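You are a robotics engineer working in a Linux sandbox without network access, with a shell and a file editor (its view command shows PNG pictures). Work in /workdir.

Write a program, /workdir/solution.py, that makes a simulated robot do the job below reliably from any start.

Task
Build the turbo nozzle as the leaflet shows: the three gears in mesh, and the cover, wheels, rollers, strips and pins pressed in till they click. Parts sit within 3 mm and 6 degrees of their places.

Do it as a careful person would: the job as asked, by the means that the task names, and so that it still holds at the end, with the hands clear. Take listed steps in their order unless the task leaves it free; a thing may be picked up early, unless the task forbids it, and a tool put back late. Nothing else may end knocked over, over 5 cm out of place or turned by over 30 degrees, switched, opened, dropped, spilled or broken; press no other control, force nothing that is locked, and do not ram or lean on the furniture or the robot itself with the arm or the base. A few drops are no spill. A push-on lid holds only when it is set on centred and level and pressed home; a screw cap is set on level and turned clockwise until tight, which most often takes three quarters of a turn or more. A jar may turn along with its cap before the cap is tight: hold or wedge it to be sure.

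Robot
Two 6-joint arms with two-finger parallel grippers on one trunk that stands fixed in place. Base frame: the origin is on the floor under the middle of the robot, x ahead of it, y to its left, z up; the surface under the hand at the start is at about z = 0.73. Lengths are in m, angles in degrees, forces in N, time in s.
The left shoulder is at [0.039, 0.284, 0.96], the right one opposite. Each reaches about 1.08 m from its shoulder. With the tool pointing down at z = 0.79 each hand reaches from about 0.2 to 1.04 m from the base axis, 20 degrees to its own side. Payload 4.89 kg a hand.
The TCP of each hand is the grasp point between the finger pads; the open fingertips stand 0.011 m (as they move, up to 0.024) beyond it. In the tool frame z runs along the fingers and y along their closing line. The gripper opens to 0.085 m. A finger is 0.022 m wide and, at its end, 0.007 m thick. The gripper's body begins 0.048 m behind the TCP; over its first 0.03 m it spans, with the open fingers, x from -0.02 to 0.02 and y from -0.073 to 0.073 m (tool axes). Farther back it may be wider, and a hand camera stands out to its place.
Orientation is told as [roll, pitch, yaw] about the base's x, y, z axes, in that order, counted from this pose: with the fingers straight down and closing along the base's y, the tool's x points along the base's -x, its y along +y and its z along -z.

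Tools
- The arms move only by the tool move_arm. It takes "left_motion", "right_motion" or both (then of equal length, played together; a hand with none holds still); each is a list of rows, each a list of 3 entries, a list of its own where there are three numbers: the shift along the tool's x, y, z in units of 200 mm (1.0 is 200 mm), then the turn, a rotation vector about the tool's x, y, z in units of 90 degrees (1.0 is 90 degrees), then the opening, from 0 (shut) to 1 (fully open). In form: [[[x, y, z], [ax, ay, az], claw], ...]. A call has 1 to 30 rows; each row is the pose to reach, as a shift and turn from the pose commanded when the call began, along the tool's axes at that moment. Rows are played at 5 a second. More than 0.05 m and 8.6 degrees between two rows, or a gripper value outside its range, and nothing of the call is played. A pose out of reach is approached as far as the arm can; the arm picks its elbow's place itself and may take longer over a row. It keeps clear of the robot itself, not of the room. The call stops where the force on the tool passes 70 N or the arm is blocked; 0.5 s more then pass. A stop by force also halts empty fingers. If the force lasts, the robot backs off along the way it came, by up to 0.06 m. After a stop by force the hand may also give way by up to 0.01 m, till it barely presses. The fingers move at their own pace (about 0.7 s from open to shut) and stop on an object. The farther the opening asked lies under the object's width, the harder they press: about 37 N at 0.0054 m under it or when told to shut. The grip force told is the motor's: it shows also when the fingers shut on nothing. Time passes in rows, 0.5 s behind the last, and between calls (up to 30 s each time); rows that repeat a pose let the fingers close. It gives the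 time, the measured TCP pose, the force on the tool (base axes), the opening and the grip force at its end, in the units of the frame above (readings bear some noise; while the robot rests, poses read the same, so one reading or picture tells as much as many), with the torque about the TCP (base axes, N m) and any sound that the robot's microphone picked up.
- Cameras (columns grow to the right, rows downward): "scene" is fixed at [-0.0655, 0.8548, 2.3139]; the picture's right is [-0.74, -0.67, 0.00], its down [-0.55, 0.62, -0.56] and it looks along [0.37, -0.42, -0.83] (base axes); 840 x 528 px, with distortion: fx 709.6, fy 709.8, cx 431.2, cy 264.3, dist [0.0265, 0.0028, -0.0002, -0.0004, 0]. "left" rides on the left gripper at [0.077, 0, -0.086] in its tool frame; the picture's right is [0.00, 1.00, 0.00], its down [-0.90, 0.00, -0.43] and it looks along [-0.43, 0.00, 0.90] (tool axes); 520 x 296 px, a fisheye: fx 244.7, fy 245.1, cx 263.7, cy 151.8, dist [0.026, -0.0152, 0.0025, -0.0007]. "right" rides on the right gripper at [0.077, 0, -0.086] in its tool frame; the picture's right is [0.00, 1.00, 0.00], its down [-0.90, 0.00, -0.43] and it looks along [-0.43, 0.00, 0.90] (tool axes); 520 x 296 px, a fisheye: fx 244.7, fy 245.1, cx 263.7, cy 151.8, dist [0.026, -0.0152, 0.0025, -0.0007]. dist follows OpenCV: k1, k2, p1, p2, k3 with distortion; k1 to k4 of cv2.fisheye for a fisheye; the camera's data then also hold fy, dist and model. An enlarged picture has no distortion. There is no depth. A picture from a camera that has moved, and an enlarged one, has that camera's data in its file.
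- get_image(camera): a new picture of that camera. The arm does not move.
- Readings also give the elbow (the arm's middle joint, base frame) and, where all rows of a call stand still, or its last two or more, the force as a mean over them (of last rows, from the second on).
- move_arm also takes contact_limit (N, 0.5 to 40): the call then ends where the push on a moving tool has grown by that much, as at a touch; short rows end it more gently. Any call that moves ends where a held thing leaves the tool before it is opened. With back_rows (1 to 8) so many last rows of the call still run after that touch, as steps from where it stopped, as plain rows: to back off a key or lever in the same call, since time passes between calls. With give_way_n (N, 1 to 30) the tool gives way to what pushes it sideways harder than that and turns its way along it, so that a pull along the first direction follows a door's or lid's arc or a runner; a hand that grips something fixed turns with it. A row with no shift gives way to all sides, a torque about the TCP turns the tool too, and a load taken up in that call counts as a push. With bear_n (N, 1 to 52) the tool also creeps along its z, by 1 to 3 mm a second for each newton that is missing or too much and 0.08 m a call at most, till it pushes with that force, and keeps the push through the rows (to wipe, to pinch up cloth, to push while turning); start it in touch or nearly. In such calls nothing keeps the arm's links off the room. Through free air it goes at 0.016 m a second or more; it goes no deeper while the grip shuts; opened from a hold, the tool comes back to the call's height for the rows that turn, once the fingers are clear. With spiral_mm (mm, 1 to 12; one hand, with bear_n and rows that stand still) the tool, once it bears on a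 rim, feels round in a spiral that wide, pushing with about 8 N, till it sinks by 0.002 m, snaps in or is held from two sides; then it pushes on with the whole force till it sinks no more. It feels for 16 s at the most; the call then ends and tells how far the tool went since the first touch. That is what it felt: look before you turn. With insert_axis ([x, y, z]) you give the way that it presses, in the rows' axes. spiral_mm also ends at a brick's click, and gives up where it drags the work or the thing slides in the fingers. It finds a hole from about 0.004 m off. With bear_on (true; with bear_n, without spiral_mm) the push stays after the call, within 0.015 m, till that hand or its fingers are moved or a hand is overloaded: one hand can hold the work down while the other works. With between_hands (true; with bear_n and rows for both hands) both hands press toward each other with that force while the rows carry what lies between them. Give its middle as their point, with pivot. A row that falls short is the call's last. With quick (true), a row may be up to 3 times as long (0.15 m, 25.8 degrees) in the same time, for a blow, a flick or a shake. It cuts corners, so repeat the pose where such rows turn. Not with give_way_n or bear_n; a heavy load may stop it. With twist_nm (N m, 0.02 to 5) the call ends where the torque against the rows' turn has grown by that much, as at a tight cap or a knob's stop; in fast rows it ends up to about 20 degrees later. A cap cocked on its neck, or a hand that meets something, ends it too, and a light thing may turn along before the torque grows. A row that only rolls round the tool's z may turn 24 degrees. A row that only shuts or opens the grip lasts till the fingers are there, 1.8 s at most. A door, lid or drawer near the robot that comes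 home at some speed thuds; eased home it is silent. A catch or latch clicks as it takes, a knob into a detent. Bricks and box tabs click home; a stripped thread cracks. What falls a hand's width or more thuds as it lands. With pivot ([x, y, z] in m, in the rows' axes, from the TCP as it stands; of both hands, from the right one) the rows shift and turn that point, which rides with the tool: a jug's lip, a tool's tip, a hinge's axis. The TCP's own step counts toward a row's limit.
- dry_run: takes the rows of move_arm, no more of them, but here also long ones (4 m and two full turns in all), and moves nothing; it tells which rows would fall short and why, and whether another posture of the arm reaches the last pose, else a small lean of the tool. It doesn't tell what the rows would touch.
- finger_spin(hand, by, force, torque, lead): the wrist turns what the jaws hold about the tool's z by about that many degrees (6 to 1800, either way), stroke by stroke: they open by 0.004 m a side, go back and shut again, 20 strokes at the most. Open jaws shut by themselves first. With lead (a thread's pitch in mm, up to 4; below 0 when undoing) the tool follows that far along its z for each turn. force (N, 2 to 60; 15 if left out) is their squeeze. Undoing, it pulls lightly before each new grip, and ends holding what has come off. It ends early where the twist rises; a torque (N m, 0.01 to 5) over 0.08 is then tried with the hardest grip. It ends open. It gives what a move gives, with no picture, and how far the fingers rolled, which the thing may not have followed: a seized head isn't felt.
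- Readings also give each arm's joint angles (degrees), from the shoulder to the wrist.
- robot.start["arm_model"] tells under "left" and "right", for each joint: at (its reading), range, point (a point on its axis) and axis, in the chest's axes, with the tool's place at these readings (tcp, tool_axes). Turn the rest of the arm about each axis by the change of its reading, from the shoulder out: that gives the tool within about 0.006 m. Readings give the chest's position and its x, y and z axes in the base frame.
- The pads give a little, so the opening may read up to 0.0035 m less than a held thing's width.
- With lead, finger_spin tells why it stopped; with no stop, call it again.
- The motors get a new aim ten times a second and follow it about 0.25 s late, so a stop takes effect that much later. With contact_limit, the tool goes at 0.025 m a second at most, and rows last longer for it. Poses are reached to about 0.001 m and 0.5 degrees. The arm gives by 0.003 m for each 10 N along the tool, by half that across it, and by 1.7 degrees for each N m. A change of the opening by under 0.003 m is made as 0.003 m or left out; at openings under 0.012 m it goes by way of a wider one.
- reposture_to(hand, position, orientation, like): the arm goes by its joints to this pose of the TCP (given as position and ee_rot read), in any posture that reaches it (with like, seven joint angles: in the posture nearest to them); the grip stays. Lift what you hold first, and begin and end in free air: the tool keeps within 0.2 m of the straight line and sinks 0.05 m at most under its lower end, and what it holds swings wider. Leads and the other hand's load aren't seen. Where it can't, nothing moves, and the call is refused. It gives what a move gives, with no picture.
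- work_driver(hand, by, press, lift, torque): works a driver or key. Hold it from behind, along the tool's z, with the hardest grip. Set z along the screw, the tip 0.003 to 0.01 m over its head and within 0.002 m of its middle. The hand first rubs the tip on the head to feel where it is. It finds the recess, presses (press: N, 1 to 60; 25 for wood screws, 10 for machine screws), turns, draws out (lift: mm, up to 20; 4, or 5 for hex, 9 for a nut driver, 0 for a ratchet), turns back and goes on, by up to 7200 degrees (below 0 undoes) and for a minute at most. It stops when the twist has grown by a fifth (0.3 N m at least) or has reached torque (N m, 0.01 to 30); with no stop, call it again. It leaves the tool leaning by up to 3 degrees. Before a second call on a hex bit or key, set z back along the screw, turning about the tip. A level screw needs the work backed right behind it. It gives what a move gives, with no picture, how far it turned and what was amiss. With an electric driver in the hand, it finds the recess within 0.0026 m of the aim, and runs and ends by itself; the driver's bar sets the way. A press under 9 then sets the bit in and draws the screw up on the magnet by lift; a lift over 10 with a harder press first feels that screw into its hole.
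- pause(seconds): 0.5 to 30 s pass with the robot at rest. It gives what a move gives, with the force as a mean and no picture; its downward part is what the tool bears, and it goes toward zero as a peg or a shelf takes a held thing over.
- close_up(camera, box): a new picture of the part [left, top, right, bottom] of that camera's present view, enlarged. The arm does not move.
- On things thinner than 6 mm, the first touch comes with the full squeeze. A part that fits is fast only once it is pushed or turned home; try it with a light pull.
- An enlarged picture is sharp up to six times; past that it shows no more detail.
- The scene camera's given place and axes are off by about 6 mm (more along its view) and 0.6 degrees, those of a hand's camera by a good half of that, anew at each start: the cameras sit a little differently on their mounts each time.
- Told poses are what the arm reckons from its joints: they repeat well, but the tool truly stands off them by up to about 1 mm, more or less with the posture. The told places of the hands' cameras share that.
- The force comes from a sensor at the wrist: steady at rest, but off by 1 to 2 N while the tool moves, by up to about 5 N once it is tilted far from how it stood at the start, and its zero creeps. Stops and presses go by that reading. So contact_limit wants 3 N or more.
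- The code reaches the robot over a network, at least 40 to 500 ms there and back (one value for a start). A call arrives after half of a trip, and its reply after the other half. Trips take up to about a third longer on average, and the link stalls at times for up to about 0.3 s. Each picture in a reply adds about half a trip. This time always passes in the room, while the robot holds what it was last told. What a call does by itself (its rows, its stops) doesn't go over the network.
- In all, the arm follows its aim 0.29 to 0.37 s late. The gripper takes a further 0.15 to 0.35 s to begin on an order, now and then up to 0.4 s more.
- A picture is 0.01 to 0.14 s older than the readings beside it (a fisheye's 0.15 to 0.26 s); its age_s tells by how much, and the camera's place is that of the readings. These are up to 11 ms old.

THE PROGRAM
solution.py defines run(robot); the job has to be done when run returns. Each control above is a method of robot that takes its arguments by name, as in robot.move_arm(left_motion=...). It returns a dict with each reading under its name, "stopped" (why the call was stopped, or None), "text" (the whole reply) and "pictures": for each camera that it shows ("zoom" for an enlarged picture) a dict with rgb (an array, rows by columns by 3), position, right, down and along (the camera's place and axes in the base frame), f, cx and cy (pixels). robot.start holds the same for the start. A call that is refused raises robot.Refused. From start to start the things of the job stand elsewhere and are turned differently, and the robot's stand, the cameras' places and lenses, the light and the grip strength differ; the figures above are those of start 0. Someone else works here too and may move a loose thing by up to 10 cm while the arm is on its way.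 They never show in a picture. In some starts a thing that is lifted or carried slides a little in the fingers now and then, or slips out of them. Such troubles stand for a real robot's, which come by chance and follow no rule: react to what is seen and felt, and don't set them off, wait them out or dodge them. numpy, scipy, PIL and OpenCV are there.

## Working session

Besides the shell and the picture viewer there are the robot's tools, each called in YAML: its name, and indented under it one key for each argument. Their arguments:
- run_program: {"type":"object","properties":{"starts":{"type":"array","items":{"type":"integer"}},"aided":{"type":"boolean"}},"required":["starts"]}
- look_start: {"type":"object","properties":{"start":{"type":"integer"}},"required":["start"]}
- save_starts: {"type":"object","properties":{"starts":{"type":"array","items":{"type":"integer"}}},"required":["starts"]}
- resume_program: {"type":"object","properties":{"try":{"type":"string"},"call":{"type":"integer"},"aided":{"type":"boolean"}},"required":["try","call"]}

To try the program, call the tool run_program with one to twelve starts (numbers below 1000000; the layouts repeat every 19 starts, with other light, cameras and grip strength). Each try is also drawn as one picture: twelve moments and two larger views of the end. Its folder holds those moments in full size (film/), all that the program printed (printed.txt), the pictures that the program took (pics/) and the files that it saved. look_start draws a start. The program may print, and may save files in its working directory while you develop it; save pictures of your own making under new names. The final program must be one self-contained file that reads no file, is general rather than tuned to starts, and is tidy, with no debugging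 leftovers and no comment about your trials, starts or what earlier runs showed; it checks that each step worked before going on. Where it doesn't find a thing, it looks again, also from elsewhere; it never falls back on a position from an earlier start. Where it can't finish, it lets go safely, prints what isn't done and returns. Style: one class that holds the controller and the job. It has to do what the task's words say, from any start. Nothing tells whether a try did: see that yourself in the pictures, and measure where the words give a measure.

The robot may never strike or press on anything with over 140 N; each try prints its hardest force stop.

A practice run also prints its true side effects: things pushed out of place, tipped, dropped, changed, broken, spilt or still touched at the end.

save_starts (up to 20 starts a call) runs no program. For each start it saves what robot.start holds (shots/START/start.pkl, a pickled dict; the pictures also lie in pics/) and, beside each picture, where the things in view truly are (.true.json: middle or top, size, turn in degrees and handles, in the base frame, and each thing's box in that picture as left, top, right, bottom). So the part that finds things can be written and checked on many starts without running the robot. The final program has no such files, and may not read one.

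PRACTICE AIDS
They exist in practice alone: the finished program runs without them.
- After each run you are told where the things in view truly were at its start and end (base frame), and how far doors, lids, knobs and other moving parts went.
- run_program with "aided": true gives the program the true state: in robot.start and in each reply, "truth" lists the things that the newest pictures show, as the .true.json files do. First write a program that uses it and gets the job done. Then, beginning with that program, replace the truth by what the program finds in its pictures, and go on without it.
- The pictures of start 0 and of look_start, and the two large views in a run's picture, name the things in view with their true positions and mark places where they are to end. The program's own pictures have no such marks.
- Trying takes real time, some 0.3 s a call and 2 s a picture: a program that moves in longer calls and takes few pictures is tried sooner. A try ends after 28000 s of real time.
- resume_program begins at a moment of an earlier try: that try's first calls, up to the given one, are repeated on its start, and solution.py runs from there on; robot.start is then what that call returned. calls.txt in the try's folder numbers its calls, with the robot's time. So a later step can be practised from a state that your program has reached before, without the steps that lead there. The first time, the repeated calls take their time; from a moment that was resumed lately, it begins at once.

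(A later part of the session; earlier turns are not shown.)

```bash
cd /workdir; cat dev/f_plan.py dev/b_models.py dev/b_parts.py
```

```text
# ---------------------------------------------------------------- planning grips (housing's frame)

CELL, MAP_REACH, TALLEST = 0.5, 190, 52.0
MARGINS, MARGIN_COSTS = (0.6, 1.3, 2.5, 4.5), (np.inf, 5.0, 1.8, 0.6, 0.0)
HOVER, RELEASE_GAP = 32.0, 4.0


def relief(placed, middle):
    """Height maps of the scene around a spot, one for each margin; placed lists (solids, pose, growth)."""
    corner = middle[:2] - MAP_REACH
    ticks = np.arange(0, 2 * MAP_REACH, CELL)
    grid = np.stack(np.meshgrid(corner[0] + ticks, corner[1] + ticks, indexing='ij'), -1).astype(np.float32)
    top = level_at(grid).astype(np.float32)
    for solids, T, growth in placed:
        for solid in solids:
            spots = carry(T, solid.corners)[:, :2] - corner
            low, high = np.clip([(spots.min(0) - growth) / CELL, (spots.max(0) + growth) / CELL + 2], 0, len(ticks)).astype(int)
            window = np.s_[low[0]:high[0], low[1]:high[1]]
            normals = solid.normals @ T[:3, :3].T
            rise = np.where(np.abs(normals[:, 2]) < 1e-4, 1e-4, normals[:, 2])
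            heights = (solid.offsets + growth + normals @ T[:3, 3] - grid[window] @ normals[:, :2].T) / rise
            roof, floor = heights[..., rise > 0].min(-1), heights[..., rise < 0].max(-1)
            top[window] = np.where(roof >= floor, np.maximum(top[window], roof), top[window])
    maps = []
    for margin in MARGINS:
        size = 2 * int(round(margin / CELL)) + 1
        level = cv2.dilate(top, cv2.getStructuringElement(cv2.MORPH_ELLIPSE, (size, size))) + min(margin, 0.5 * margin + 0.7)
        maps.append(np.pad(level, 1, constant_values=TALLEST))
    return Record(corner=corner - 1.5 * CELL, maps=np.stack(maps).reshape(len(MARGINS), -1), size=len(ticks) + 2)


def skin(solids, spacing):
    """Points spread over the surfaces of some solids."""
    points = []
    for solid in solids:
        for a, b, c in solid.corners[ConvexHull(solid.corners).simplices]:
            count = int(max(np.linalg.norm(b - a), np.linalg.norm(c - a), np.linalg.norm(c - b)) / spacing) + 1
            u, v = (w.reshape(-1, 1) / count for w in np.triu_indices(count + 1))
            points.append(a + v * (b - a) + u * (c - b))
    points = np.vstack([solid.corners for solid in solids] + points)
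    return points[np.sort(np.unique(np.floor(points / spacing), axis=0, return_index=True)[1])]


@lru_cache(maxsize=None)
def hand_points(opening):
    """Points on the gripper: those near the fingertips, and the rest."""
    linkage, tip = linkage_solids(opening), fingertip(opening)
    fingers = np.vstack([skin(pad_solids(opening)[2:], 2.5), skin([linkage[0], linkage[2]], 4.0)])
    pads = np.vstack([solid.corners for solid in pad_solids(opening)])
    near = np.vstack([pads, fingers[fingers[:, 2] > tip - 14]])
    far = np.vstack([fingers[fingers[:, 2] <= tip - 14][::2], skin([linkage[1], linkage[3]], 10), skin(linkage[4:7], 12),
                     skin(linkage[7:], 45)])
    return near.astype(np.float32), far.astype(np.float32)


@lru_cache(maxsize=None)
def hand_corners(opening):
    corners = np.vstack([solid.corners for solid in pad_solids(opening) + linkage_solids(opening)])
    return corners[ConvexHull(corners).vertices]


def placed_points(poses, points):
    return points @ poses[..., :3, :3].swapaxes(-1, -2).astype(np.float32) + poses[..., None, :3, 3].astype(np.float32)


def margins_kept(ground, poses, points):
    """For each tool pose, how many of the margins the points keep from the scene."""
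    world = placed_points(poses, points)
    cells = np.clip(((world[..., :2] - ground.corner) / CELL).astype(np.int32), 0, ground.size - 1)
    cells = cells[..., 0] * ground.size + cells[..., 1]
    return sum((world[..., 2] > level[cells]).all(-1).astype(int) for level in ground.maps)


def room_to_spare(arm, poses, leaflet, opening=40):
    """How far, at tool poses, the arm stays from the end of its reach, the leaflet, the wall and the table."""
    stance = posture(arm, arm.frame @ poses)
    links = carry(inverse(arm.frame), stance.links)
    hand = placed_points(poses, hand_points(opening)[1][::4])
    gaps = [stance.spare, links[..., 2].min(-1) - 125]
    for points, margin in ((links, 70), (hand, 8)):
        gaps += [depth_outside(leaflet, points).min(-1) - margin, WALL - margin - points[..., 0].max(-1)]
    return np.min(gaps, 0)


@lru_cache(maxsize=None)
def grips_for(name):
    """All tool poses (in the part's frame) that hold a kind of part, with their widths and how poor each is."""
    kind = KINDS[name]
    body = skin(kind.model.solids, 2.0)
    poses, widths, costs = [], [], []
    for hold in kind.holds:
        closing, middle = np.eye(3)[hold.axis], hold.contact.mean(0)
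        wider = body[np.abs((body - middle) @ closing) > hold.width / 2 + 0.4]
        wider = wider[np.abs((wider - middle) @ closing) < hold.width / 2 + 14]
        for angle in [0] if kind.turned and hold.axis == 1 else np.arange(0, 360, 7.5):
            ahead = spin(closing, angle) @ -Z
            across = np.cross(closing, ahead)
            first = np.min((hold.contact - middle) @ ahead)
            for depth in first + np.array([3.5, 4.5, 5.5, 6.5, 8, 10, 12, 15, 19]):
                for offset in (0, -3, 3, -6, 6, -9, 9):
                    tip = middle + depth * ahead + offset * across
                    inside = [pad_margin((tip - points) @ ahead, (points - tip) @ across) for points in (hold.contact, wider)]
                    bite, touching = inside[0].max(), hold.contact[inside[0] > 0.5]
                    palm = body[((tip - body) @ ahead > 55) & (np.abs((body - tip) @ across) < 22)]
                    if bite < 2.5 or np.any(inside[1] > -1.2) or len(palm):
                        continue
                    spread = np.sqrt(touching.var(0).sum())
                    cost = 0.25 * max(6 - bite, 0) ** 2 + 0.6 * max(4.5 - spread, 0) + (offset / 9) ** 2
                    for s in (1, -1):
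                        poses.append(pose(np.c_[s * across, s * closing, ahead], tip - fingertip(hold.width) * ahead))
                        widths.append(hold.width)
                        costs.append(cost + hold.cost)
    return Record(poses=np.array(poses), widths=np.array(widths), costs=np.array(costs))


def pad_margin(behind, sideways):
    """How far points lie inside the outline of a pad, given their distances behind its tip and beside its middle."""
    edge = 11 - np.abs(sideways)
    return np.minimum(np.minimum(behind, edge), (behind + edge - 3) / np.sqrt(2))


def levelled(kind, T):
    """A turned part's pose, rolled about its axis so that its x lies level."""
    if not kind.turned:
        return T
    level = unit(np.cross(T[:3, 1], Z)) if abs(T[2, 1]) < 0.999 else unit(np.cross(T[:3, 1], np.cross(X, T[:3, 1])))
    return pose(np.c_[level, T[:3, 1], np.cross(level, T[:3, 1])], T[:3, 3])


def look_alikes(kind, T):
    """All poses in which the part fills the same room as in pose T."""
    rolls = np.arange(0, 360, 7.5) if kind.turned else [0]
    return np.array([levelled(kind, T) @ pose(twin @ spin(Y, roll)) for twin in kind.twins for roll in rolls])


def lean_costs(tools, weight):
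    """A cost for tool poses that lean, most of all when one finger lies over the other."""
    tilt, slope = np.degrees(np.arccos(np.clip(-tools[..., 2, 2], -1, 1))), np.degrees(np.arcsin(np.abs(tools[..., 2, 1]).clip(0, 1)))
    return np.where((tilt < 62) & (slope < 42), weight * (tilt / 30) ** 2 + (slope / 14) ** 2, np.inf)


def stance_costs(arm, site, tools, width):
    """The costs of tool poses at a site where the jaws close on or let go of a width, and the opening for each."""
    best, openings = np.full(len(tools), np.inf), np.zeros(len(tools))
    corners = placed_points(tools, hand_corners(round(width)))
    live = np.flatnonzero(corners[..., 2].min(-1) > TABLE_LEVEL + 0.5)
    kept = margins_kept(site.ground, tools[live], hand_points(round(width))[0])
    live, kept = live[kept > 0], kept[kept > 0]
    spare = np.minimum(*(room_to_spare(arm, tools[live] @ shift(0, 0, -back), site.leaflet) for back in (0, HOVER + 20)))
    live, kept, spare = live[spare > 0], kept[spare > 0], spare[spare > 0]
    stance = posture(arm, arm.frame @ tools[live])
    extra = (stance.angles[:, 3] / 170) ** 2 + np.maximum(1 - spare / 25, 0)
    for gap, gap_cost in site.gaps:
        opening = round(min(width + gap, FULL_OPENING))
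        near, far = (margins_kept(site.ground, tools[live], points) for points in hand_points(opening))
        costs = np.take(MARGIN_COSTS, np.minimum(np.minimum(kept, near), np.take((0, 0, 1, 2, 4), far))) + gap_cost + extra
        better = costs < best[live]
        best[live[better]], openings[live[better]] = costs[better], opening
    return best, openings


def plan_transfer(arm, kind, source, target, ceiling=40.0):
    """The best grip that takes a part from one site to another: its cost, its width and, for both sites, the
    part's pose, the tool's pose and the opening. None if there is no such grip."""
    grips = grips_for(kind.name)
    sites = (target, source)
    leans = []
    for site in sites:
        rows = np.einsum('sj,gjk->gsk', site.poses[:, 2, :3], grips.poses[:, :3, :3])
        leans.append(lean_costs(np.broadcast_to(rows[..., None, :], rows.shape[:2] + (3, 3)), site.weight) + site.costs)
    bounds = grips.costs + leans[0].min(1) + leans[1].min(1)
    order = np.argsort(bounds, kind='stable')
    best = None
    for start in range(0, len(order), 60):
        chunk = order[start:start + 60]
        chunk = chunk[bounds[chunk] < ceiling - 0.3]
        for width in np.unique(grips.widths[chunk]):
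            batch, totals, ends = chunk[grips.widths[chunk] == width], bounds.copy(), []
            for site, lean in zip(sites, leans):
                extra = lean[batch] - lean[batch].min(1, keepdims=True)
                rows, columns = np.nonzero(extra < np.minimum(ceiling - totals[batch], 6)[:, None])
                costs, openings = np.full(extra.shape, np.inf), np.zeros(extra.shape)
                costs[rows, columns], openings[rows, columns] = \
                    stance_costs(arm, site, site.poses[columns] @ grips.poses[batch[rows]], width)
                chosen = np.argmin(costs + extra, 1)
                totals[batch] += (costs + extra)[np.arange(len(batch)), chosen]
                ends.append((site.poses[chosen], openings[np.arange(len(batch)), chosen]))
            i = np.argmin(totals[batch])
            if totals[batch[i]] < ceiling:
                ceiling, grip = totals[batch[i]], grips.poses[batch[i]]
                put, take = (Record(part=parts[i], tool=parts[i] @ grip, opening=openings[i]) for parts, openings in ends)
                best = Record(arm=arm, cost=ceiling, grip=grip, width=width, take=take, put=put)
    return best


def site_of(poses, placed, leaflet, taking, costs=0.0):
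    """Where a part lies or is to lie, with the scene around it."""
    gaps = ((12, 0.0), (8, 0.5), (5, 1.5)) if taking else ((7, 0.0), (RELEASE_GAP, 0.5))
    return Record(poses=poses, ground=relief(placed, poses[0, :3, 3]), leaflet=leaflet, gaps=gaps, costs=costs,
                  weight=1.0 if taking else 1.3)


def free_spots(placed, leaflet, near, side):
    """Roomy spots on the board or the table for setting a part down, the best first."""
    spots = np.stack(np.meshgrid(np.arange(-190.0, 200, 10), side * np.arange(-40.0, 520, 10), [0.0]), -1).reshape(-1, 3)
    room = np.abs(depth_outside(box(BOARD_X, BOARD_Y, (-200, 200)), spots)) + 12
    room = np.minimum(room, depth_outside(leaflet, spots) - 30)
    for solids, T, _ in placed:
        outlines = [solid.corners for solid in solids] if len(solids) < 100 else [np.vstack([s.corners for s in solids])]
        for corners in outlines:
            low, high = (end(carry(T, corners)[:, :2], 0) for end in (np.min, np.max))
            room = np.minimum(room, np.linalg.norm(np.maximum(np.maximum(low - spots[:, :2], spots[:, :2] - high), 0), axis=1))
    merit = np.minimum(room, 75) - 0.06 * np.linalg.norm(spots[:, :2] - near[:2], axis=1) - 12 * ~on_board(spots)
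    chosen = []
    for spot in spots[np.argsort(-merit)][:400]:
        if len(chosen) < 3 and all(np.linalg.norm(spot - other) > 70 for other in chosen):
            chosen.append(spot)
    return chosen


def set_down_site(kind, spot, placed, leaflet):
    """The ways to leave a part at a spot; those from which it is easily built in cost least."""
    poses, costs = [], []
    for rank, stand in enumerate(kind.stands):
        for yaw in range(-180, 180, 30):
            for roll in (0, 180) if kind.turned else (0,):
                poses.append(resting_pose(kind, spin(Z, yaw) @ stand @ spin(Y, roll), spot))
                costs.append(10 * rank + 0.4 * abs(np.sin(np.radians(yaw))))
    return site_of(np.array(poses), placed, leaflet, False, np.array(costs))


# ---------------------------------------------------------------- the gripper (tool frame)

def fingertip(opening):
    """How far the fingertips stand beyond the TCP."""
    return np.sqrt(57.5 ** 2 - (opening / 2 - 5.7) ** 2) - 33


def pad_solids(opening):
    """The two finger pads as they look: a rubber facing on a metal plate."""
    t, g = fingertip(opening), opening / 2
    solids = []
    for half, inner, outer in ((10.85, 0, 1.5), (11, 1.5, 6.6)):
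        outline = [(half, t - 37.4), (half, t - 5), (half - 0.9, t - 2.1), (half - 5, t)]
        outline += [(-x, z) for x, z in outline[::-1]]
        solids += [prism(1, outline, s * (g + inner), s * (g + outer)) for s in (-1, 1)]
    return solids


@lru_cache(maxsize=None)
def linkage_solids(opening):
    """The gripper without its pads; the first two solids belong to the finger on the -y side."""
    t, g = fingertip(opening), opening / 2
    follower = [(7.5, g + 6.6, t - 5.5), (7.5, g + 11.5, t - 5.5), (7.5, g + 13.5, t - 9), (8, g + 30, t - 42),
                (14, g + 1, t - 37.6), (14, g + 15, t - 37.6), (14, g + 1, t - 52), (8, g + 30, t - 52)]
    link = [(14, g + 1, t - 50), (8, g + 30, t - 50), (20, 5, -60), (20, 5, -86), (20, 24, -86), (8, 65, -60),
            (8, 65, -86)]
    fingers = [hull([(k * x, s * y, z) for x, y, z in corners for k in (-1, 1)])
               for s in (-1, 1) for corners in (follower, link)]
    camera = hull([(x, y, z) for x, z in ((88, -84), (102, -108), (76, -122), (62, -96), (36, -112), (36, -130))
                   for y in (-17, 17)])
    return fingers + [box((-16, 16), (-40, 40), (-106, -53)), box((-57, -32), (-18, 18), (-126, -87)), camera,
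                      box((-39, 39), (-39, 39), (-160, -104)), box((-48, 48), (-48, 48), (-300, -160))]


# ---------------------------------------------------------------- the nozzle
# The housing's frame lies on its underside below the brush's axis, with x toward the tube.
# A part's frame has the housing's axes once the part is built in.

def fork(x, y, half, gap, seat, top, thick=5.0, base=3.0, bevel=1.5):
    y = (y - thick / 2, y + thick / 2)
    prongs = [prism(1, [(x + s * gap, base), (x + s * half, base), (x + s * half, top), (x + s * (gap + bevel), top),
                        (x + s * gap, top - 1.5 * bevel)], *y) for s in (-1, 1)]
    return prongs + [box((x - gap, x + gap), y, (base, seat))]


def pocket(x, y, half_x, half_y, top):
    def wall(middle, half, s):
        return [(middle + s * half, 3), (middle + s * (half + 3), 3), (middle + s * (half + 3), top),
                (middle + s * (half + 0.9), top), (middle + s * half, top - 1.35)]
    return [prism(1, wall(x, half_x, s), y - half_y - 3, y + half_y + 3) for s in (-1, 1)] + \
           [prism(0, wall(y, half_y, s), x - half_x - 0.9, x + half_x + 0.9) for s in (-1, 1)]


def rod(radius, low, high, bevel=0.6, bores=()):
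    return lathe(1, [(low, radius - bevel), (low + bevel, radius), (high - bevel, radius), (high, radius - bevel)],
                 bores=bores)


def disc(radius, low, high):
    return lathe(1, [(low, radius), (high, radius)])


def housing_solids():
    solids = [box((-52, 94), (-136, 136), (0, 3)), box((-52, -49), (-136, 136), (3, 16.7)),
              box((91, 94), (-136, 136), (3, 16.7)), box((-28, -25), (-110, 110), (3, 16.7)),
              box((74.2, 81.1), (-50, 50), (3, 16.5)), box((74.2, 76.8), (-46.6, 46.6), (16.5, 22.3)),
              lathe(0, [(81.8, 17.4), (134, 17.4)], (0, 23.1)), lathe(0, [(134, 18.3), (148.4, 18.3)], (0, 23.1))]
    for s in (-1, 1):
        solids += [box((-49, 91), (s * 133, s * 136), (3, 16.7)), lathe(2, [(3, 11), (16.7, 11)], (0, s * 122)),
                   lathe(2, [(16.7, 6.6), (20.7, 6.6)], (0, s * 122), bores=[(20.7, 3.2)]),
                   box((25.6, 74.2), (s * 43.1, s * 50), (3, 16.5)), box((32.2, 74.2), (s * 44, s * 46.6), (16.5, 22.3)),
                   box((25.6, 28.8), (s * 46.6, s * 50), (16.5, 21.4)),
                   box((29.6, 42.4), (s * 56.7, s * 127.3), (3, 11))]
        solids += pocket(0, s * 97, 13.3, 6.8, 15) + pocket(36, s * 92, 6.4, 35.3, 17)
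        solids += fork(30.6, -34 + s * 7, 7.3, 3.3, 22, 29.5) + fork(52.1, -0.4 + s * 19.4, 7.8, 3.8, 21.5, 29.8)
        for k in (-1, 1):
            solids += fork(-39, s * 80 + k * 13, 6.3, 2.8, 32, 39) + fork(70.1, s * 88 + k * 9, 7.3, 3.3, 24, 31.4)
    return solids


TABLE_LEVEL, BOARD_X, BOARD_Y = -12.0, (-76, 222), (-400, 400)
LEAFLET_FOOT, LEAFLET_SLOPE, LEAFLET_TOP, LEAFLET_WIDTH, WALL = 242, 0.5, 255, 420, 440


def leaflet_solid(ends):
    ridge = LEAFLET_FOOT + LEAFLET_SLOPE * (LEAFLET_TOP - TABLE_LEVEL)
    return prism(1, [(LEAFLET_FOOT - 3, TABLE_LEVEL), (WALL, TABLE_LEVEL), (ridge, LEAFLET_TOP), (ridge - 12, LEAFLET_TOP)],
                 ends[0] - 4, ends[1] + 4)


def fixture_solids():
    """The wooden fences and holders on the board."""
    solids = []
    for s in (-1, 1):
        solids += [box(x, (s * 55, s * 110), (0, 7.6)) for x in ((-64.3, -52.3), (94.3, 106.3))]
        solids += [box((-5.5, 64), (s * 136.3, s * 148.3), (0, 7.6)), lathe(2, [(0, 11), (15, 11)], (64 + s * 35, -335))]
        solids += fork(179, 270 + s * 97, 9, 4.4, 15, 25, 6, 0) + fork(99, 215 + s * 19.4, 7.8, 3.8, 18.5, 27, base=0)
        solids += fork(99, 305 + s * 7, 7.3, 3.3, 12, 19.5, base=0)
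        for y in (-200, -270):
            solids += fork(29, y + s * 13, 6.8, 2.8, 9.5, 16.5, base=0) + fork(99, y + s * 9, 7.3, 3.3, 18, 25.5, base=0)
    return solids


def flat_hold(axis, width, u, v, middle=0.0, where=None, cost=0.0):
    """A way to hold a part: the jaws close along an axis and touch it within the ranges u and v of the other two."""
    u, v = (a.ravel() for a in np.meshgrid(*(np.linspace(low, high, int(high - low) + 1) for low, high in (u, v))))
    keep = np.ones(len(u), bool) if where is None else where(u, v)
    return Record(axis=axis, width=width, cost=cost, contact=along(axis, middle, u[keep], v[keep]))


def rim_hold(radius, low, high):
    return flat_hold(0, 2 * radius, (low, high), (0, 0))


def face_hold(width, radius):
    return flat_hold(1, width, (-radius, radius), (-radius, radius), where=lambda u, v: np.hypot(u, v) < radius)


def end_hold(length, middle=0.0):
    return flat_hold(1, length, (-1, 1), (-1, 1), middle, cost=4.0)


def part_kinds():
    """For each kind of part: its shape, its paints, the ways it may lie, its symmetries, its places in the
    housing, the ways to hold it and the ways to set it down, the handiest first."""
    flat_ways = [np.eye(3), spin(X, 90), spin(Y, 90), spin(X, 180)]
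    round_ways = [np.eye(3), spin(X, 90), spin(X, 65)]
    half_turn = [np.eye(3), spin(Z, 180)]

    def kind(name, solids, paints, rests, twins, places, holds, stands, turned=False, clicks=False, step=1.5):
        model = shape(solids, step)
        low, high = model.corners.min(0), model.corners.max(0)
        return Record(name=name, model=model, paints=paints, rests=rests, twins=twins, places=places, holds=holds,
                      stands=stands, turned=turned, clicks=clicks, middle=(low + high) / 2,
                      radius=np.linalg.norm(high - low) / 2)

    sole = [box((-28, -25), (-110, 110), (-12.6, 9.7))]
    for s in (-1, 1):
        sole += [box((s * 15, s * 28), (-110, 110), (9.7, 12.7)), box((-15, 15), (s * 88, s * 110), (9.7, 12.7)),
                 box((-25, 25), (s * 107, s * 110), (-12.6, 9.7)), box((25, 28), (s * 55, s * 110), (-12.6, 9.7)),
                 lathe(2, [(-12.6, 12.5), (-8.4, 12.5)], (0, s * 122), bores=[(-8.4, 7)]),
                 box((s * 17.5, s * 25.5), (-40, 40), (12.7, 13.3))]
    cover = [box((-26, 26), (-50, 50), (13.5, 16.4)), box((23.1, 26), (-50, 50), (-16.4, 13.5))]
    cover += [box((-26, 23.1), (s * 47.1, s * 50), (-16.4, 13.5)) for s in (-1, 1)]
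    upright = [np.eye(3)]
    return [
        kind('bearing block', fork(0, 0, 13, 4.4, 1, 17, 13, -17, 1.4), ['white'], flat_ways, half_turn,
             [shift(0, s * 97, 20) for s in (1, -1)],
             [flat_hold(0, 26, (-6.5, 6.5), (-17, 17)),
              flat_hold(1, 13, (-13, 13), (-17, 17), where=lambda u, v: (np.abs(u) > 4.4) | (v < 1))], flat_ways[:3]),
        kind('idler gear', [disc(12.4, -4, 4), rod(3, -9.5, 9.5)], ['white'], round_ways + [spin(X, 45)], half_turn,
             [shift(30.6, -34, 25)], [rim_hold(12.7, -4, 4), face_hold(8, 12), end_hold(19)], upright, turned=True, step=1.2),
        kind('turbine', [disc(20, -15.6, 15.6), rod(3.5, -30, 23), disc(7.3, -38, -30)], ['yellow'],
             [spin(X, angle) for angle in (0, 20, 65, -60, -90)], upright, [shift(52.1, -0.3, 25)],
             [rim_hold(20, -15, 15), face_hold(31.2, 19)], upright, turned=True),
        kind('brush roll', [disc(12.2, -86.4, 86.4), disc(8, -90, 90), rod(4, -103, 103), disc(16.4, -38, -30)],
             ['orange'], upright, upright, [shift(0, 0, 25)], [rim_hold(12.2, -16, 16)], upright, turned=True, step=2.5),
        kind('cover', cover, ['glass'], flat_ways + [spin(Y, -90)], upright, [shift(54.6, 0, 32.9)],
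             [flat_hold(0, 52, (-16, 16), (13.5, 16.4))], upright + [spin(Y, 90)], clicks=True, step=2.5),
        kind('roller', [rod(9, -10, 10, 1.2), rod(2.5, -15.5, 15.5)], ['blue'], round_ways[:2] + [spin(X, 50)], half_turn,
             [shift(-39, s * 80, 34.6) for s in (1, -1)], [rim_hold(9, -8.8, 8.8), end_hold(31)], upright,
             turned=True, clicks=True, step=1.2),
        kind('bristle strip', [box((-5.6, 5.6), (-35, 35), (-10, 10)), box((-3, 3), (-32.8, 32.8), (10, 24))], ['black'],
             upright + [spin(Y, angle) for angle in (90, 65, 115)] + [spin(X, s * 18) @ spin(Y, 90) for s in (1, -1)],
             half_turn, [shift(36, s * 92, 21) for s in (1, -1)],
             [flat_hold(0, 11.6, (-20, 20), (-10, 10)), flat_hold(1, 70, (-5.6, 5.6), (-10, 10), cost=2.0)],
             upright + [spin(Y, 90)], clicks=True, step=2),
        kind('wheel', [rod(19, -6, 6, 1.5, bores=[(-6, 13), (6, 13)]), rod(3, -11.5, 11.5)], ['black', 'grey'],
             round_ways, half_turn, [shift(70.1, s * 88, 27) for s in (1, -1)],
             [rim_hold(19, -4.5, 4.5), face_hold(12, 17.5), end_hold(23)], upright, turned=True, clicks=True),
        kind('sole', sole, ['red', 'black', 'grey', 'white'], upright, upright, [shift(0, 0, 29.3)],
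             [flat_hold(0, 13, (-16, 16), (9.7, 12.7), middle=-21.5), flat_hold(0, 56, (-16, 16), (9.7, 12.7))],
             upright, step=3),
        kind('lock pin', [lathe(1, [(-9, 8.8), (7.5, 8.8), (9, 7.4)]), lathe(1, [(-23, 1.6), (-21.1, 2.9), (-9, 2.9)])],
             ['red'], [spin(X, angle) for angle in (0, 90, -90, 22, -25)], upright,
             [pose(spin(X, 90), (0, s * 122, 29.9)) for s in (1, -1)], [rim_hold(8.8, -9, 7.5), end_hold(32, -7)], upright,
             turned=True, clicks=True, step=1.2),
    ]


KINDS = {kind.name: kind for kind in part_kinds()}
HOUSING, FIXTURES = shape(housing_solids()), screen(fixture_solids())
```

```bash
cd /workdir; cat dev/a_geo.py dev/d_kin.py dev/h_dbg.py dev/build.py dev/x1.py dev/lib2.py dev/sheet.py
```

```text
from functools import lru_cache
from types import SimpleNamespace as Record

import cv2
import numpy as np
from scipy.optimize import least_squares
from scipy.spatial import ConvexHull, cKDTree
from scipy.spatial.transform import Rotation

X, Y, Z = np.eye(3)


# ---------------------------------------------------------------- poses (4 x 4, mm, degrees)

def unit(v):
    return v / np.maximum(np.linalg.norm(v, axis=-1, keepdims=True), 1e-9)


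def pose(rotation=None, position=(0, 0, 0)):
    T = np.eye(4)
    if rotation is not None:
        T[:3, :3] = rotation
    T[:3, 3] = position
    return T


def spin(axis, degrees):
    return cv2.Rodrigues(np.asarray(axis, float) * np.radians(degrees))[0]


def turn(axis, degrees):
    return pose(spin(axis, degrees))


def shift(*offset):
    return pose(None, np.ravel(offset))


def inverse(T):
    return pose(T[:3, :3].T, -T[:3, :3].T @ T[:3, 3])


def carry(T, points):
    return points @ T[:3, :3].T + T[:3, 3]


def rotvec(R):
    return Rotation.from_matrix(R[:3, :3]).as_rotvec(degrees=True)


def nudged(T, step):
    """T shifted by step[:3] and turned about its own origin by the rotation vector step[3:]."""
    return pose(spin(step[3:], 1) @ T[:3, :3], T[:3, 3] + step[:3])


def difference(A, B):
    """The step that takes pose A to pose B."""
    return np.r_[B[:3, 3] - A[:3, 3], rotvec(B[:3, :3] @ A[:3, :3].T)]


def angle_between(a, b):
    return np.degrees(np.arccos(np.clip(np.dot(unit(a), unit(b)), -1, 1)))


# ---------------------------------------------------------------- shapes built from convex solids

def along(axis, s, u, v):
    """Points from a coordinate s on an axis and coordinates u, v on the two other axes."""
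    columns = list(np.broadcast_arrays(u, v, s))
    columns.insert(axis, columns.pop())
    return np.stack(columns, -1).astype(float)


def prism(axis, outline, low, high):
    outline = np.array(outline, float)
    bottom, top = (along(axis, s, *outline.T) for s in (low, high))
    sides = np.roll(outline, -1, 0) - outline
    normals = unit(along(axis, 0, sides[:, 1], -sides[:, 0]))
    normals *= np.sign(np.sum(normals * (bottom - bottom.mean(0)), 1))[:, None]
    normals = np.vstack([normals, -np.eye(3)[axis], np.eye(3)[axis]])
    corners = np.vstack([bottom, top])
    lines = [*zip(bottom, np.roll(bottom, -1, 0)), *zip(top, np.roll(top, -1, 0)), *zip(bottom, top)]
    return Record(normals=normals, offsets=(corners @ normals.T).max(0), corners=corners, lines=lines, profile=None)


def box(x, y, z):
    return prism(2, [(x[0], y[0]), (x[1], y[0]), (x[1], y[1]), (x[0], y[1])], min(z), max(z))


def lathe(axis, profile, centre=(0, 0), bores=()):
    """A turned solid; profile and bores list (place along the axis, radius)."""
    profile = np.array(profile, float)
    angles = np.arange(16) * np.pi / 8
    corners = np.vstack([along(axis, s, centre[0] + r * np.cos(angles), centre[1] + r * np.sin(angles))
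                         for s, r in profile])
    slopes = np.diff(profile[:, 1]) / np.diff(profile[:, 0])
    facets = [unit(along(axis, -k, np.cos(angles + np.pi / 16), np.sin(angles + np.pi / 16))) for k in slopes]
    normals = np.vstack(facets + [-np.eye(3)[axis], np.eye(3)[axis]])
    return Record(normals=normals, offsets=(corners @ normals.T).max(0), corners=corners, lines=[],
                  profile=profile, slopes=slopes, axis=axis, centre=np.array(centre, float), bores=bores)


def hull(corners):
    corners = np.array(corners, float)
    faces = np.unique(ConvexHull(corners).equations.round(6), axis=0)
    return Record(normals=faces[:, :3], offsets=-faces[:, 3], corners=corners, lines=[], profile=None)


def depth_outside(solid, points):
    """Roughly how far points lie outside a solid (negative inside)."""
    if solid.profile is None:
        return (points @ solid.normals.T - solid.offsets).max(-1)
    s, ends = points[..., solid.axis], solid.profile[[0, -1], 0]
    radius = np.linalg.norm(np.delete(points, solid.axis, -1) - solid.centre, axis=-1)
    return np.maximum(radius - np.interp(s, *solid.profile.T), np.maximum(ends[0] - s, s - ends[1]))


def spaced(length, step):
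    count = max(1, int(length / step + 0.5))
    return (np.arange(count) + 0.5) / count


def circle(solid, s, radius, step):
    a = spaced(max(2 * np.pi * radius, 10 * step), step) * 2 * np.pi
    return (along(solid.axis, s, solid.centre[0] + radius * np.cos(a), solid.centre[1] + radius * np.sin(a)),
            along(solid.axis, 0, -np.sin(a), np.cos(a)))


def screen(solids):
    """A union of solids, as far as needed to tell what it hides."""
    return Record(solids=solids, corners=np.vstack([s.corners for s in solids]),
                  normals=np.vstack([s.normals for s in solids]).astype(np.float32),
                  offsets=np.concatenate([s.offsets for s in solids]).astype(np.float32),
                  starts=np.cumsum([0] + [len(s.offsets) for s in solids[:-1]]))


def shape(solids, step=2.0):
    """A union of solids with points and tangents along its creases, ready for matching to pictures."""
    edges, marks = [], []
    for solid in solids:
        for a, b in solid.lines:
            t = spaced(np.linalg.norm(b - a), step)[:, None]
            edges.append((a + t * (b - a), unit(b - a) + 0 * t))
        if solid.profile is not None:
            edges += [circle(solid, s, r, step) for s, r in solid.profile]
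            marks += [circle(solid, s, r, step) for s, r in solid.bores]
    points, tangents = (np.vstack(a) for a in zip(*edges))
    u = unit(np.cross(tangents, [0.31, 0.53, 0.79]))
    v = np.cross(tangents, u)
    a = np.arange(16)[:, None, None] * np.pi / 8
    probes = points + 0.1 * (np.cos(a) * u + np.sin(a) * v)
    filled = np.zeros(probes.shape[:2], bool)
    for solid in solids:
        near = depth_outside(solid, points) < 0.2
        filled[:, near] |= depth_outside(solid, probes[:, near]) < 1e-6
    crease = ~np.isin(filled.sum(0), (8, 16))
    for first, second in cKDTree(np.c_[points, np.abs(tangents)]).query_pairs(0.05):
        crease[max(first, second)] = False
    points, tangents = (np.vstack(a) for a in zip((points[crease], tangents[crease]), *marks))
    return Record(step=step, points=points, tangents=tangents, **vars(screen(solids)))


def contours(model, eye):
    """Points and tangents of all lines of a shape that may show from an eye in its own frame."""
    found = [(model.points, model.tangents)]
    for solid in model.solids:
        if solid.profile is None:
            continue
        across = np.delete(eye, solid.axis) - solid.centre
        for (s0, r0), (s1, r1), slope in zip(solid.profile, solid.profile[1:], solid.slopes):
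            cosine = (r0 + slope * (eye[solid.axis] - s0)) / max(np.hypot(*across), 1e-6)
            if abs(cosine) < 1 and s1 - s0 > 0.9 * model.step:
                t = spaced(s1 - s0, model.step)
                for side in (-1, 1):
                    a = np.arctan2(across[1], across[0]) + side * np.arccos(cosine)
                    r = r0 + t * (r1 - r0)
                    found.append((along(solid.axis, s0 + t * (s1 - s0), solid.centre[0] + r * np.cos(a),
                                        solid.centre[1] + r * np.sin(a)),
                                  unit(along(solid.axis, 1 + 0 * t, slope * np.cos(a), slope * np.sin(a)))))
    return tuple(np.vstack(a) for a in zip(*found))


def hidden(model, points, eye, margin=-0.1):
    """Which points the shape (grown by a margin) hides from an eye; all in the shape's frame."""
    room = model.offsets + np.float32(margin) - model.normals @ eye.astype(np.float32)
    result = np.zeros(len(points), bool)
    for i in range(0, len(points), 500):
        rate = model.normals @ (points[i:i + 500] - eye).T.astype(np.float32)
        reach = room[:, None] / np.where(np.abs(rate) < 1e-6, np.float32(1e-6), rate)
        enters = np.maximum.reduceat(np.where(rate <= -1e-6, reach, 0), model.starts)
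        leaves = np.minimum.reduceat(np.where(rate > -1e-6, reach, 1), model.starts)
        result[i:i + 500] = (enters < np.minimum(leaves, 1)).any(0)
    return result


# ---------------------------------------------------------------- the arms

DOWN = np.diag([-1.0, 1.0, -1.0])
UPPER_ARM, FOREARM, WRIST_LINK, WRIST_OFFSET, HAND_LENGTH = 425, 392, 100, 134, 242
FULL_OPENING = 85.0


def posture(arm, T):
    """For tool poses in the base frame: the arm's heading and wrist angles, points along its links,
    and how much reach it has to spare."""
    wrist = T[..., :3, 3] - HAND_LENGTH * T[..., :3, 2]
    out = wrist - arm.base
    span = np.maximum(np.hypot(out[..., 0], out[..., 1]), WRIST_OFFSET)
    heading = np.arctan2(out[..., 1], out[..., 0]) + arm.side * np.arcsin(WRIST_OFFSET / span)
    forward = along(2, 0, np.cos(heading), np.sin(heading))
    M = np.stack([forward, np.cross(Z, forward), Z + 0 * forward], -2) @ T[..., :3, :3] @ DOWN
    pitch, roll = np.arctan2(M[..., 0, 2], M[..., 2, 2]), np.arctan2(M[..., 1, 0], M[..., 1, 1])
    angles = np.degrees(np.stack([heading, pitch, -np.arcsin(np.clip(M[..., 1, 2], -1, 1)), roll], -1))

    def in_plane(ahead, above):
        return ahead[..., None] * forward + above[..., None] * Z

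    knuckle = wrist - WRIST_LINK * in_plane(np.cos(pitch), -np.sin(pitch))
    ahead, above = np.sum((knuckle - arm.base) * forward, -1), knuckle[..., 2] - arm.base[2]
    length = np.hypot(ahead, above)
    bend = (UPPER_ARM ** 2 + length ** 2 - FOREARM ** 2) / (2 * UPPER_ARM * length)
    rise = np.arctan2(above, ahead) + np.arccos(np.clip(bend, -1, 1))
    elbow, cuff = arm.base + UPPER_ARM * in_plane(np.cos(rise), np.sin(rise)), arm.base + in_plane(ahead, above)
    spare = np.minimum(np.minimum(ahead - 200, UPPER_ARM + FOREARM - 8 - length),
                       4 * ((80, 70, 168) - np.abs(angles[..., 1:])).min(-1))
    return Record(angles=angles, spare=spare, links=np.stack([(elbow + cuff) / 2, cuff, knuckle, wrist], -2))


def tool_rotation(angles):
    return Rotation.from_euler('Z', angles[0], degrees=True).as_matrix() @ \
        Rotation.from_euler('YXZ', angles[1:], degrees=True).as_matrix() @ DOWN


def line_of_poses(start, goal, length=4.0, angle=1.0):
    """Poses on the straight way to a goal, at most so many mm and degrees apart."""
    step = difference(start, goal)
    count = int(max(np.linalg.norm(step[:3]) / length, np.linalg.norm(step[3:]) / angle)) + 1
    return [nudged(start, step * (i + 1) / count) for i in range(count)]


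def eased(poses, length=42.0, angle=7.2):
    """Rows picked from closely spaced poses so that the move starts and ends gently."""
    steps = np.array([difference(a, b) for a, b in zip(poses, poses[1:])])
    cost = np.maximum(np.linalg.norm(steps[:, :3], axis=1) / length, np.linalg.norm(steps[:, 3:], axis=1) / angle)
    done = np.r_[0, np.cumsum(cost)]
    count = int(done[-1]) + 3
    pace = np.minimum(np.minimum(np.arange(count), np.arange(count)[::-1]) + 0.8, 2.0)
    marks = np.cumsum(pace) / pace.sum() * done[-1]
    return [poses[np.argmin(np.abs(done - mark))] for mark in marks[:-1]] + [poses[-1]]


import os, pickle, json, time
np.set_printoptions(linewidth=200, suppress=True, precision=2)


class Counting:
    def __init__(self, robot):
        self._robot, self.calls, self.start, self.Refused = robot, 0, robot.start, robot.Refused
    def __getattr__(self, name):
        f = getattr(self._robot, name)
        def call(**kw):
            self.calls += 1
            return f(**kw)
        return call


class Debug(NozzleBuilder):
    def __init__(self, robot):
        robot = Counting(robot); self.t0 = time.time(); self.n = 0; self.was = False
        self.out = open('log.txt', 'w', buffering=1); os.makedirs('v', exist_ok=True)
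        if RESUME:
            self.robot, self.state = robot, robot.start
            d = pickle.load(open(RESUME, 'rb')); robot.calls = d.pop('calls'); self.state = {**d.pop('state'), **robot.start}
            self.__dict__.update(d); self.was = True
            for t in self.loose + self.built: t.kind = KINDS[t.kind.name]
        else:
            super().__init__(robot)
    def resumed(self): return self.was
    def checkpoint(self, kind):
        d = {k: v for k, v in self.__dict__.items() if k not in ('robot', 'out', 't0', 'n', 'was')}; d['calls'] = self.robot.calls
        pickle.dump(d, open('state%02d.pkl' % len(self.built), 'wb'))
        self.log('=== step', len(self.built), kind.name, 'call', self.robot.calls, 'real %.0f cpu %.0f' % (time.time() - self.t0, time.process_time()))
    def log(self, *a):
        print('%5.0f' % self.state['time'], *['%.2f' % v if isinstance(v, (float, np.floating)) else v for v in a], file=self.out)
    def log_move(self, arm, goal, options):
        if self.state['stopped']: self.log('      stopped:', self.state['stopped'][:110], options, difference(goal, self.tool(arm)))
        elif np.abs(difference(goal, self.tool(arm))).max() > 4 and abs(self.force(arm)[2]) < 6: self.log('      short', difference(goal, self.tool(arm)))
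        for l in self.state['text'].split('\n'):
            if 'sound' in l.lower() or 'heard' in l.lower(): self.log('      ', l[:120])
    def log_view(self, arm, view):
        self.n += 1; view.n = self.n
        cv2.imwrite('v/%03d.png' % self.n, view.rgb[:, :, ::-1])
        pickle.dump(dict(f=view.f, centre=view.centre, camera=view.camera, tool=view.tool, opening=view.opening, grey=arm.grey, held=arm.held and (arm.held.kind.name, arm.held.grip, arm.held.width),
                         built=[(t.kind.name, t.T) for t in self.built], leaflet=self.leaflet), open('v/%03d.pkl' % self.n, 'wb'))
    def log_fit(self, view, items, name):
        im = (255 * (view.rgb[:, :, ::-1] / 255.0) ** 0.65).astype(np.uint8).copy()
        for i, (m, T) in enumerate(items):
            p, t = visible_lines(m, T, view)
            if not len(p): continue
            for a, b in zip(*drawn_lines(view, T, p, t)):
                d = np.array([b[1], -b[0]]) * 1.2
                cv2.line(im, tuple(np.rint((a - d) * 16).astype(int)), tuple(np.rint((a + d) * 16).astype(int)), [(0, 255, 0), (255, 0, 255), (0, 0, 255)][i % 3], 1, cv2.LINE_AA, 4)
        cv2.putText(im, '%d %s' % (view.n, name), (3, 20), 0, 0.7, (0, 255, 255), 2)
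        cv2.imwrite('v/%03d_%s.jpg' % (view.n, name), im); self.log('      picture', view.n, name) if False else None
    def log_plan(self, p):
        lean = lambda T: '%3.0f/%2.0f' % (np.degrees(np.arccos(min(1, -T[2, 2]))) * (1 if T[2, 0] >= -1e-3 else -1), np.degrees(np.arcsin(abs(T[2, 1]))))
        self.log('plan', 'NONE' if p is None else '%s %s c%.1f w%.0f %s>%s open %.0f %.0f to %s tip %s' % (p.arm.name, 'final' if p.final else 'VIA', p.cost, p.width, lean(p.take.tool), lean(p.put.tool), p.take.opening, p.put.opening, p.put.part[:3, 3], carry(p.grip, Z * fingertip(p.width))), 'pic', self.n)
import sys,re
final='final' in sys.argv
src=''.join(open(f'/workdir/dev/{f}.py').read() for f in ('a_geo','b_models','b_parts','c_vis','d_kin','e_find','f_plan','g_ctl'))
if final:
    src=''.join(l for l in src.splitlines(True) if not l.rstrip().endswith('#dbg'))
else:
    res=[a for a in sys.argv[1:] if a.endswith('.pkl')]
    src+=f'\n\nRESUME = {res[0] if res else None!r}\n'+open('/workdir/dev/h_dbg.py').read()
    for a in sys.argv[1:]:
        if a.endswith('.py'): src+='\n\n'+open(a).read()
compile(src,'s','exec'); open('/workdir/solution.py','w').write(src); print(len(src.splitlines()),'lines')
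def run(robot):
    b = Debug(robot); a = b.arms[0]
    def raw(rows, **o):
        t = b.state['time']; b.state = b.robot.move_arm(left_motion=[[[x / 200 for x in r], [0, 0, 0], a.opening / 85] for r in rows], **o); return b.state['time'] - t
    T = pose(DOWN, (-20, 200, 70)); a.opening = 0
    b.travel(a, T); print('long', difference(T, b.tool(a)))
    for i in range(3):
        b.play(a, [T]); print('fix', difference(T, b.tool(a)))
    for ax in (0, 1, 2):
        out = []
        for d in (0.3, 0.3, 0.3, -0.3, -0.3, -0.3, 1, 1, -1, -1, 3, -3):
            T0 = b.tool(a); r = [0, 0, 0]; r[ax] = d; dt = raw([r]); out.append((inverse(T0) @ b.tool(a))[ax, 3])
        print('axis', ax, np.array(out), 'dt %.2f' % dt)
    T0 = b.tool(a); raw([[0, 0, 0]] * 5); print('still', difference(T0, b.tool(a)))
    G = pose(DOWN, (-20, 200, 10))
    b.glide(a, pose(DOWN, (-20, 200, 34)), 5.0, contact_limit=5)
    b.glide(a, G, 2.0, contact_limit=5); print(b.state['text']); T0 = b.tool(a); print(T0[:3, 3], b.force(a))
    for d in (1, 1, 2, 2, 4, -4, -4, -2):
        raw([[0, 0, d]] * 3); print('push', d, difference(T0, b.tool(a)), b.force(a))
    dt = raw([[0, 0, 0]] * 5, bear_n=20); print(dt, b.state['text'], difference(T0, b.tool(a)))
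    raw([[0, 0, 0]] * 2); print('after', difference(T0, b.tool(a)), b.force(a))
    raw([[0, 0, -10]] * 2); print('up 10', difference(T0, b.tool(a)), b.force(a))
    T = pose(spin(Y, 45) @ DOWN, (-20, 200, 40)); b.travel(a, T); print('lean', difference(T, b.tool(a)))
    b.glide(a, shift(0, 0, -30) @ T, 2.0, contact_limit=5); T0 = b.tool(a); print(T0[:3, 3], b.force(a))
    try:
        dt = raw([[0, 0, 0]] * 8, bear_n=20, insert_axis=list(T0[:3, :3].T @ -Z)); print(dt, b.state['text'][:300], difference(T0, b.tool(a)), b.force(a))
    except robot.Refused as e: print('refused', e)
import pickle, sys, time, json, glob, os
for f in ('a_geo','b_models','b_parts','c_vis','d_kin','e_find','f_plan','g_ctl','devtools'): exec(compile(open(f'/workdir/dev/{f}.py').read(),f,'exec'))
np.set_printoptions(linewidth=200,suppress=True,precision=2); cv2.setNumThreads(1)
def state(run,k):
    b=NozzleBuilder.__new__(NozzleBuilder); b.__dict__.update(pickle.load(open(f'/workdir/runs/{run}/state{k:02d}.pkl','rb')))
    for t in b.loose+b.built: t.kind=KINDS[t.kind.name]
    b.log=lambda *a: print(*a); b.log_fit=lambda *a: None
    return b
def view(run,n):
    d=pickle.load(open(f'/workdir/runs/{run}/v/{n:03d}.pkl','rb')); rgb=cv2.imread(f'/workdir/runs/{run}/v/{n:03d}.png')[:,:,::-1].copy()
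    o=round(d['held'][2] if d['held'] else d['opening'])
    v=make_view(rgb,d['f'],d['centre'],d['camera'],[(screen(pad_solids(o)+linkage_solids(o)[:4]),d['tool'],0.5)])
    v.tool,v.opening,v.d,v.name=d['tool'],d['opening'],d,str(n); return v
def grid(ims,cols):
    ims=list(ims)+[0*ims[0]]*(-len(ims)%cols); return np.vstack([np.hstack(ims[i:i+cols]) for i in range(0,len(ims),cols)])
import sys,glob,cv2,numpy as np
d=sys.argv[1]; S=int(sys.argv[2]); F=[]
for a in sys.argv[3:]:
    if '-' in a and a[0].isdigit():
        lo,hi=map(int,a.split('-')); ns=range(lo,hi+1)
        for n in ns: F+=sorted(glob.glob(f'{d}/v/{n:03d}_*.jpg'))
    elif a.isdigit(): F+=sorted(glob.glob(f'{d}/v/{int(a):03d}_*.jpg')) or [f'{d}/v/{int(a):03d}.png']
    else: F+=sorted(glob.glob(f'{d}/v/*_{a}.jpg'))
ims=[cv2.resize(cv2.imread(f),(S,S),interpolation=cv2.INTER_AREA) for f in F]
cols=min(len(ims),1560//S); ims+=[0*ims[0]]*(-len(ims)%cols)
cv2.imwrite('/workdir/pics/m.png',np.vstack([np.hstack(ims[i:i+cols]) for i in range(0,len(ims),cols)]))
```

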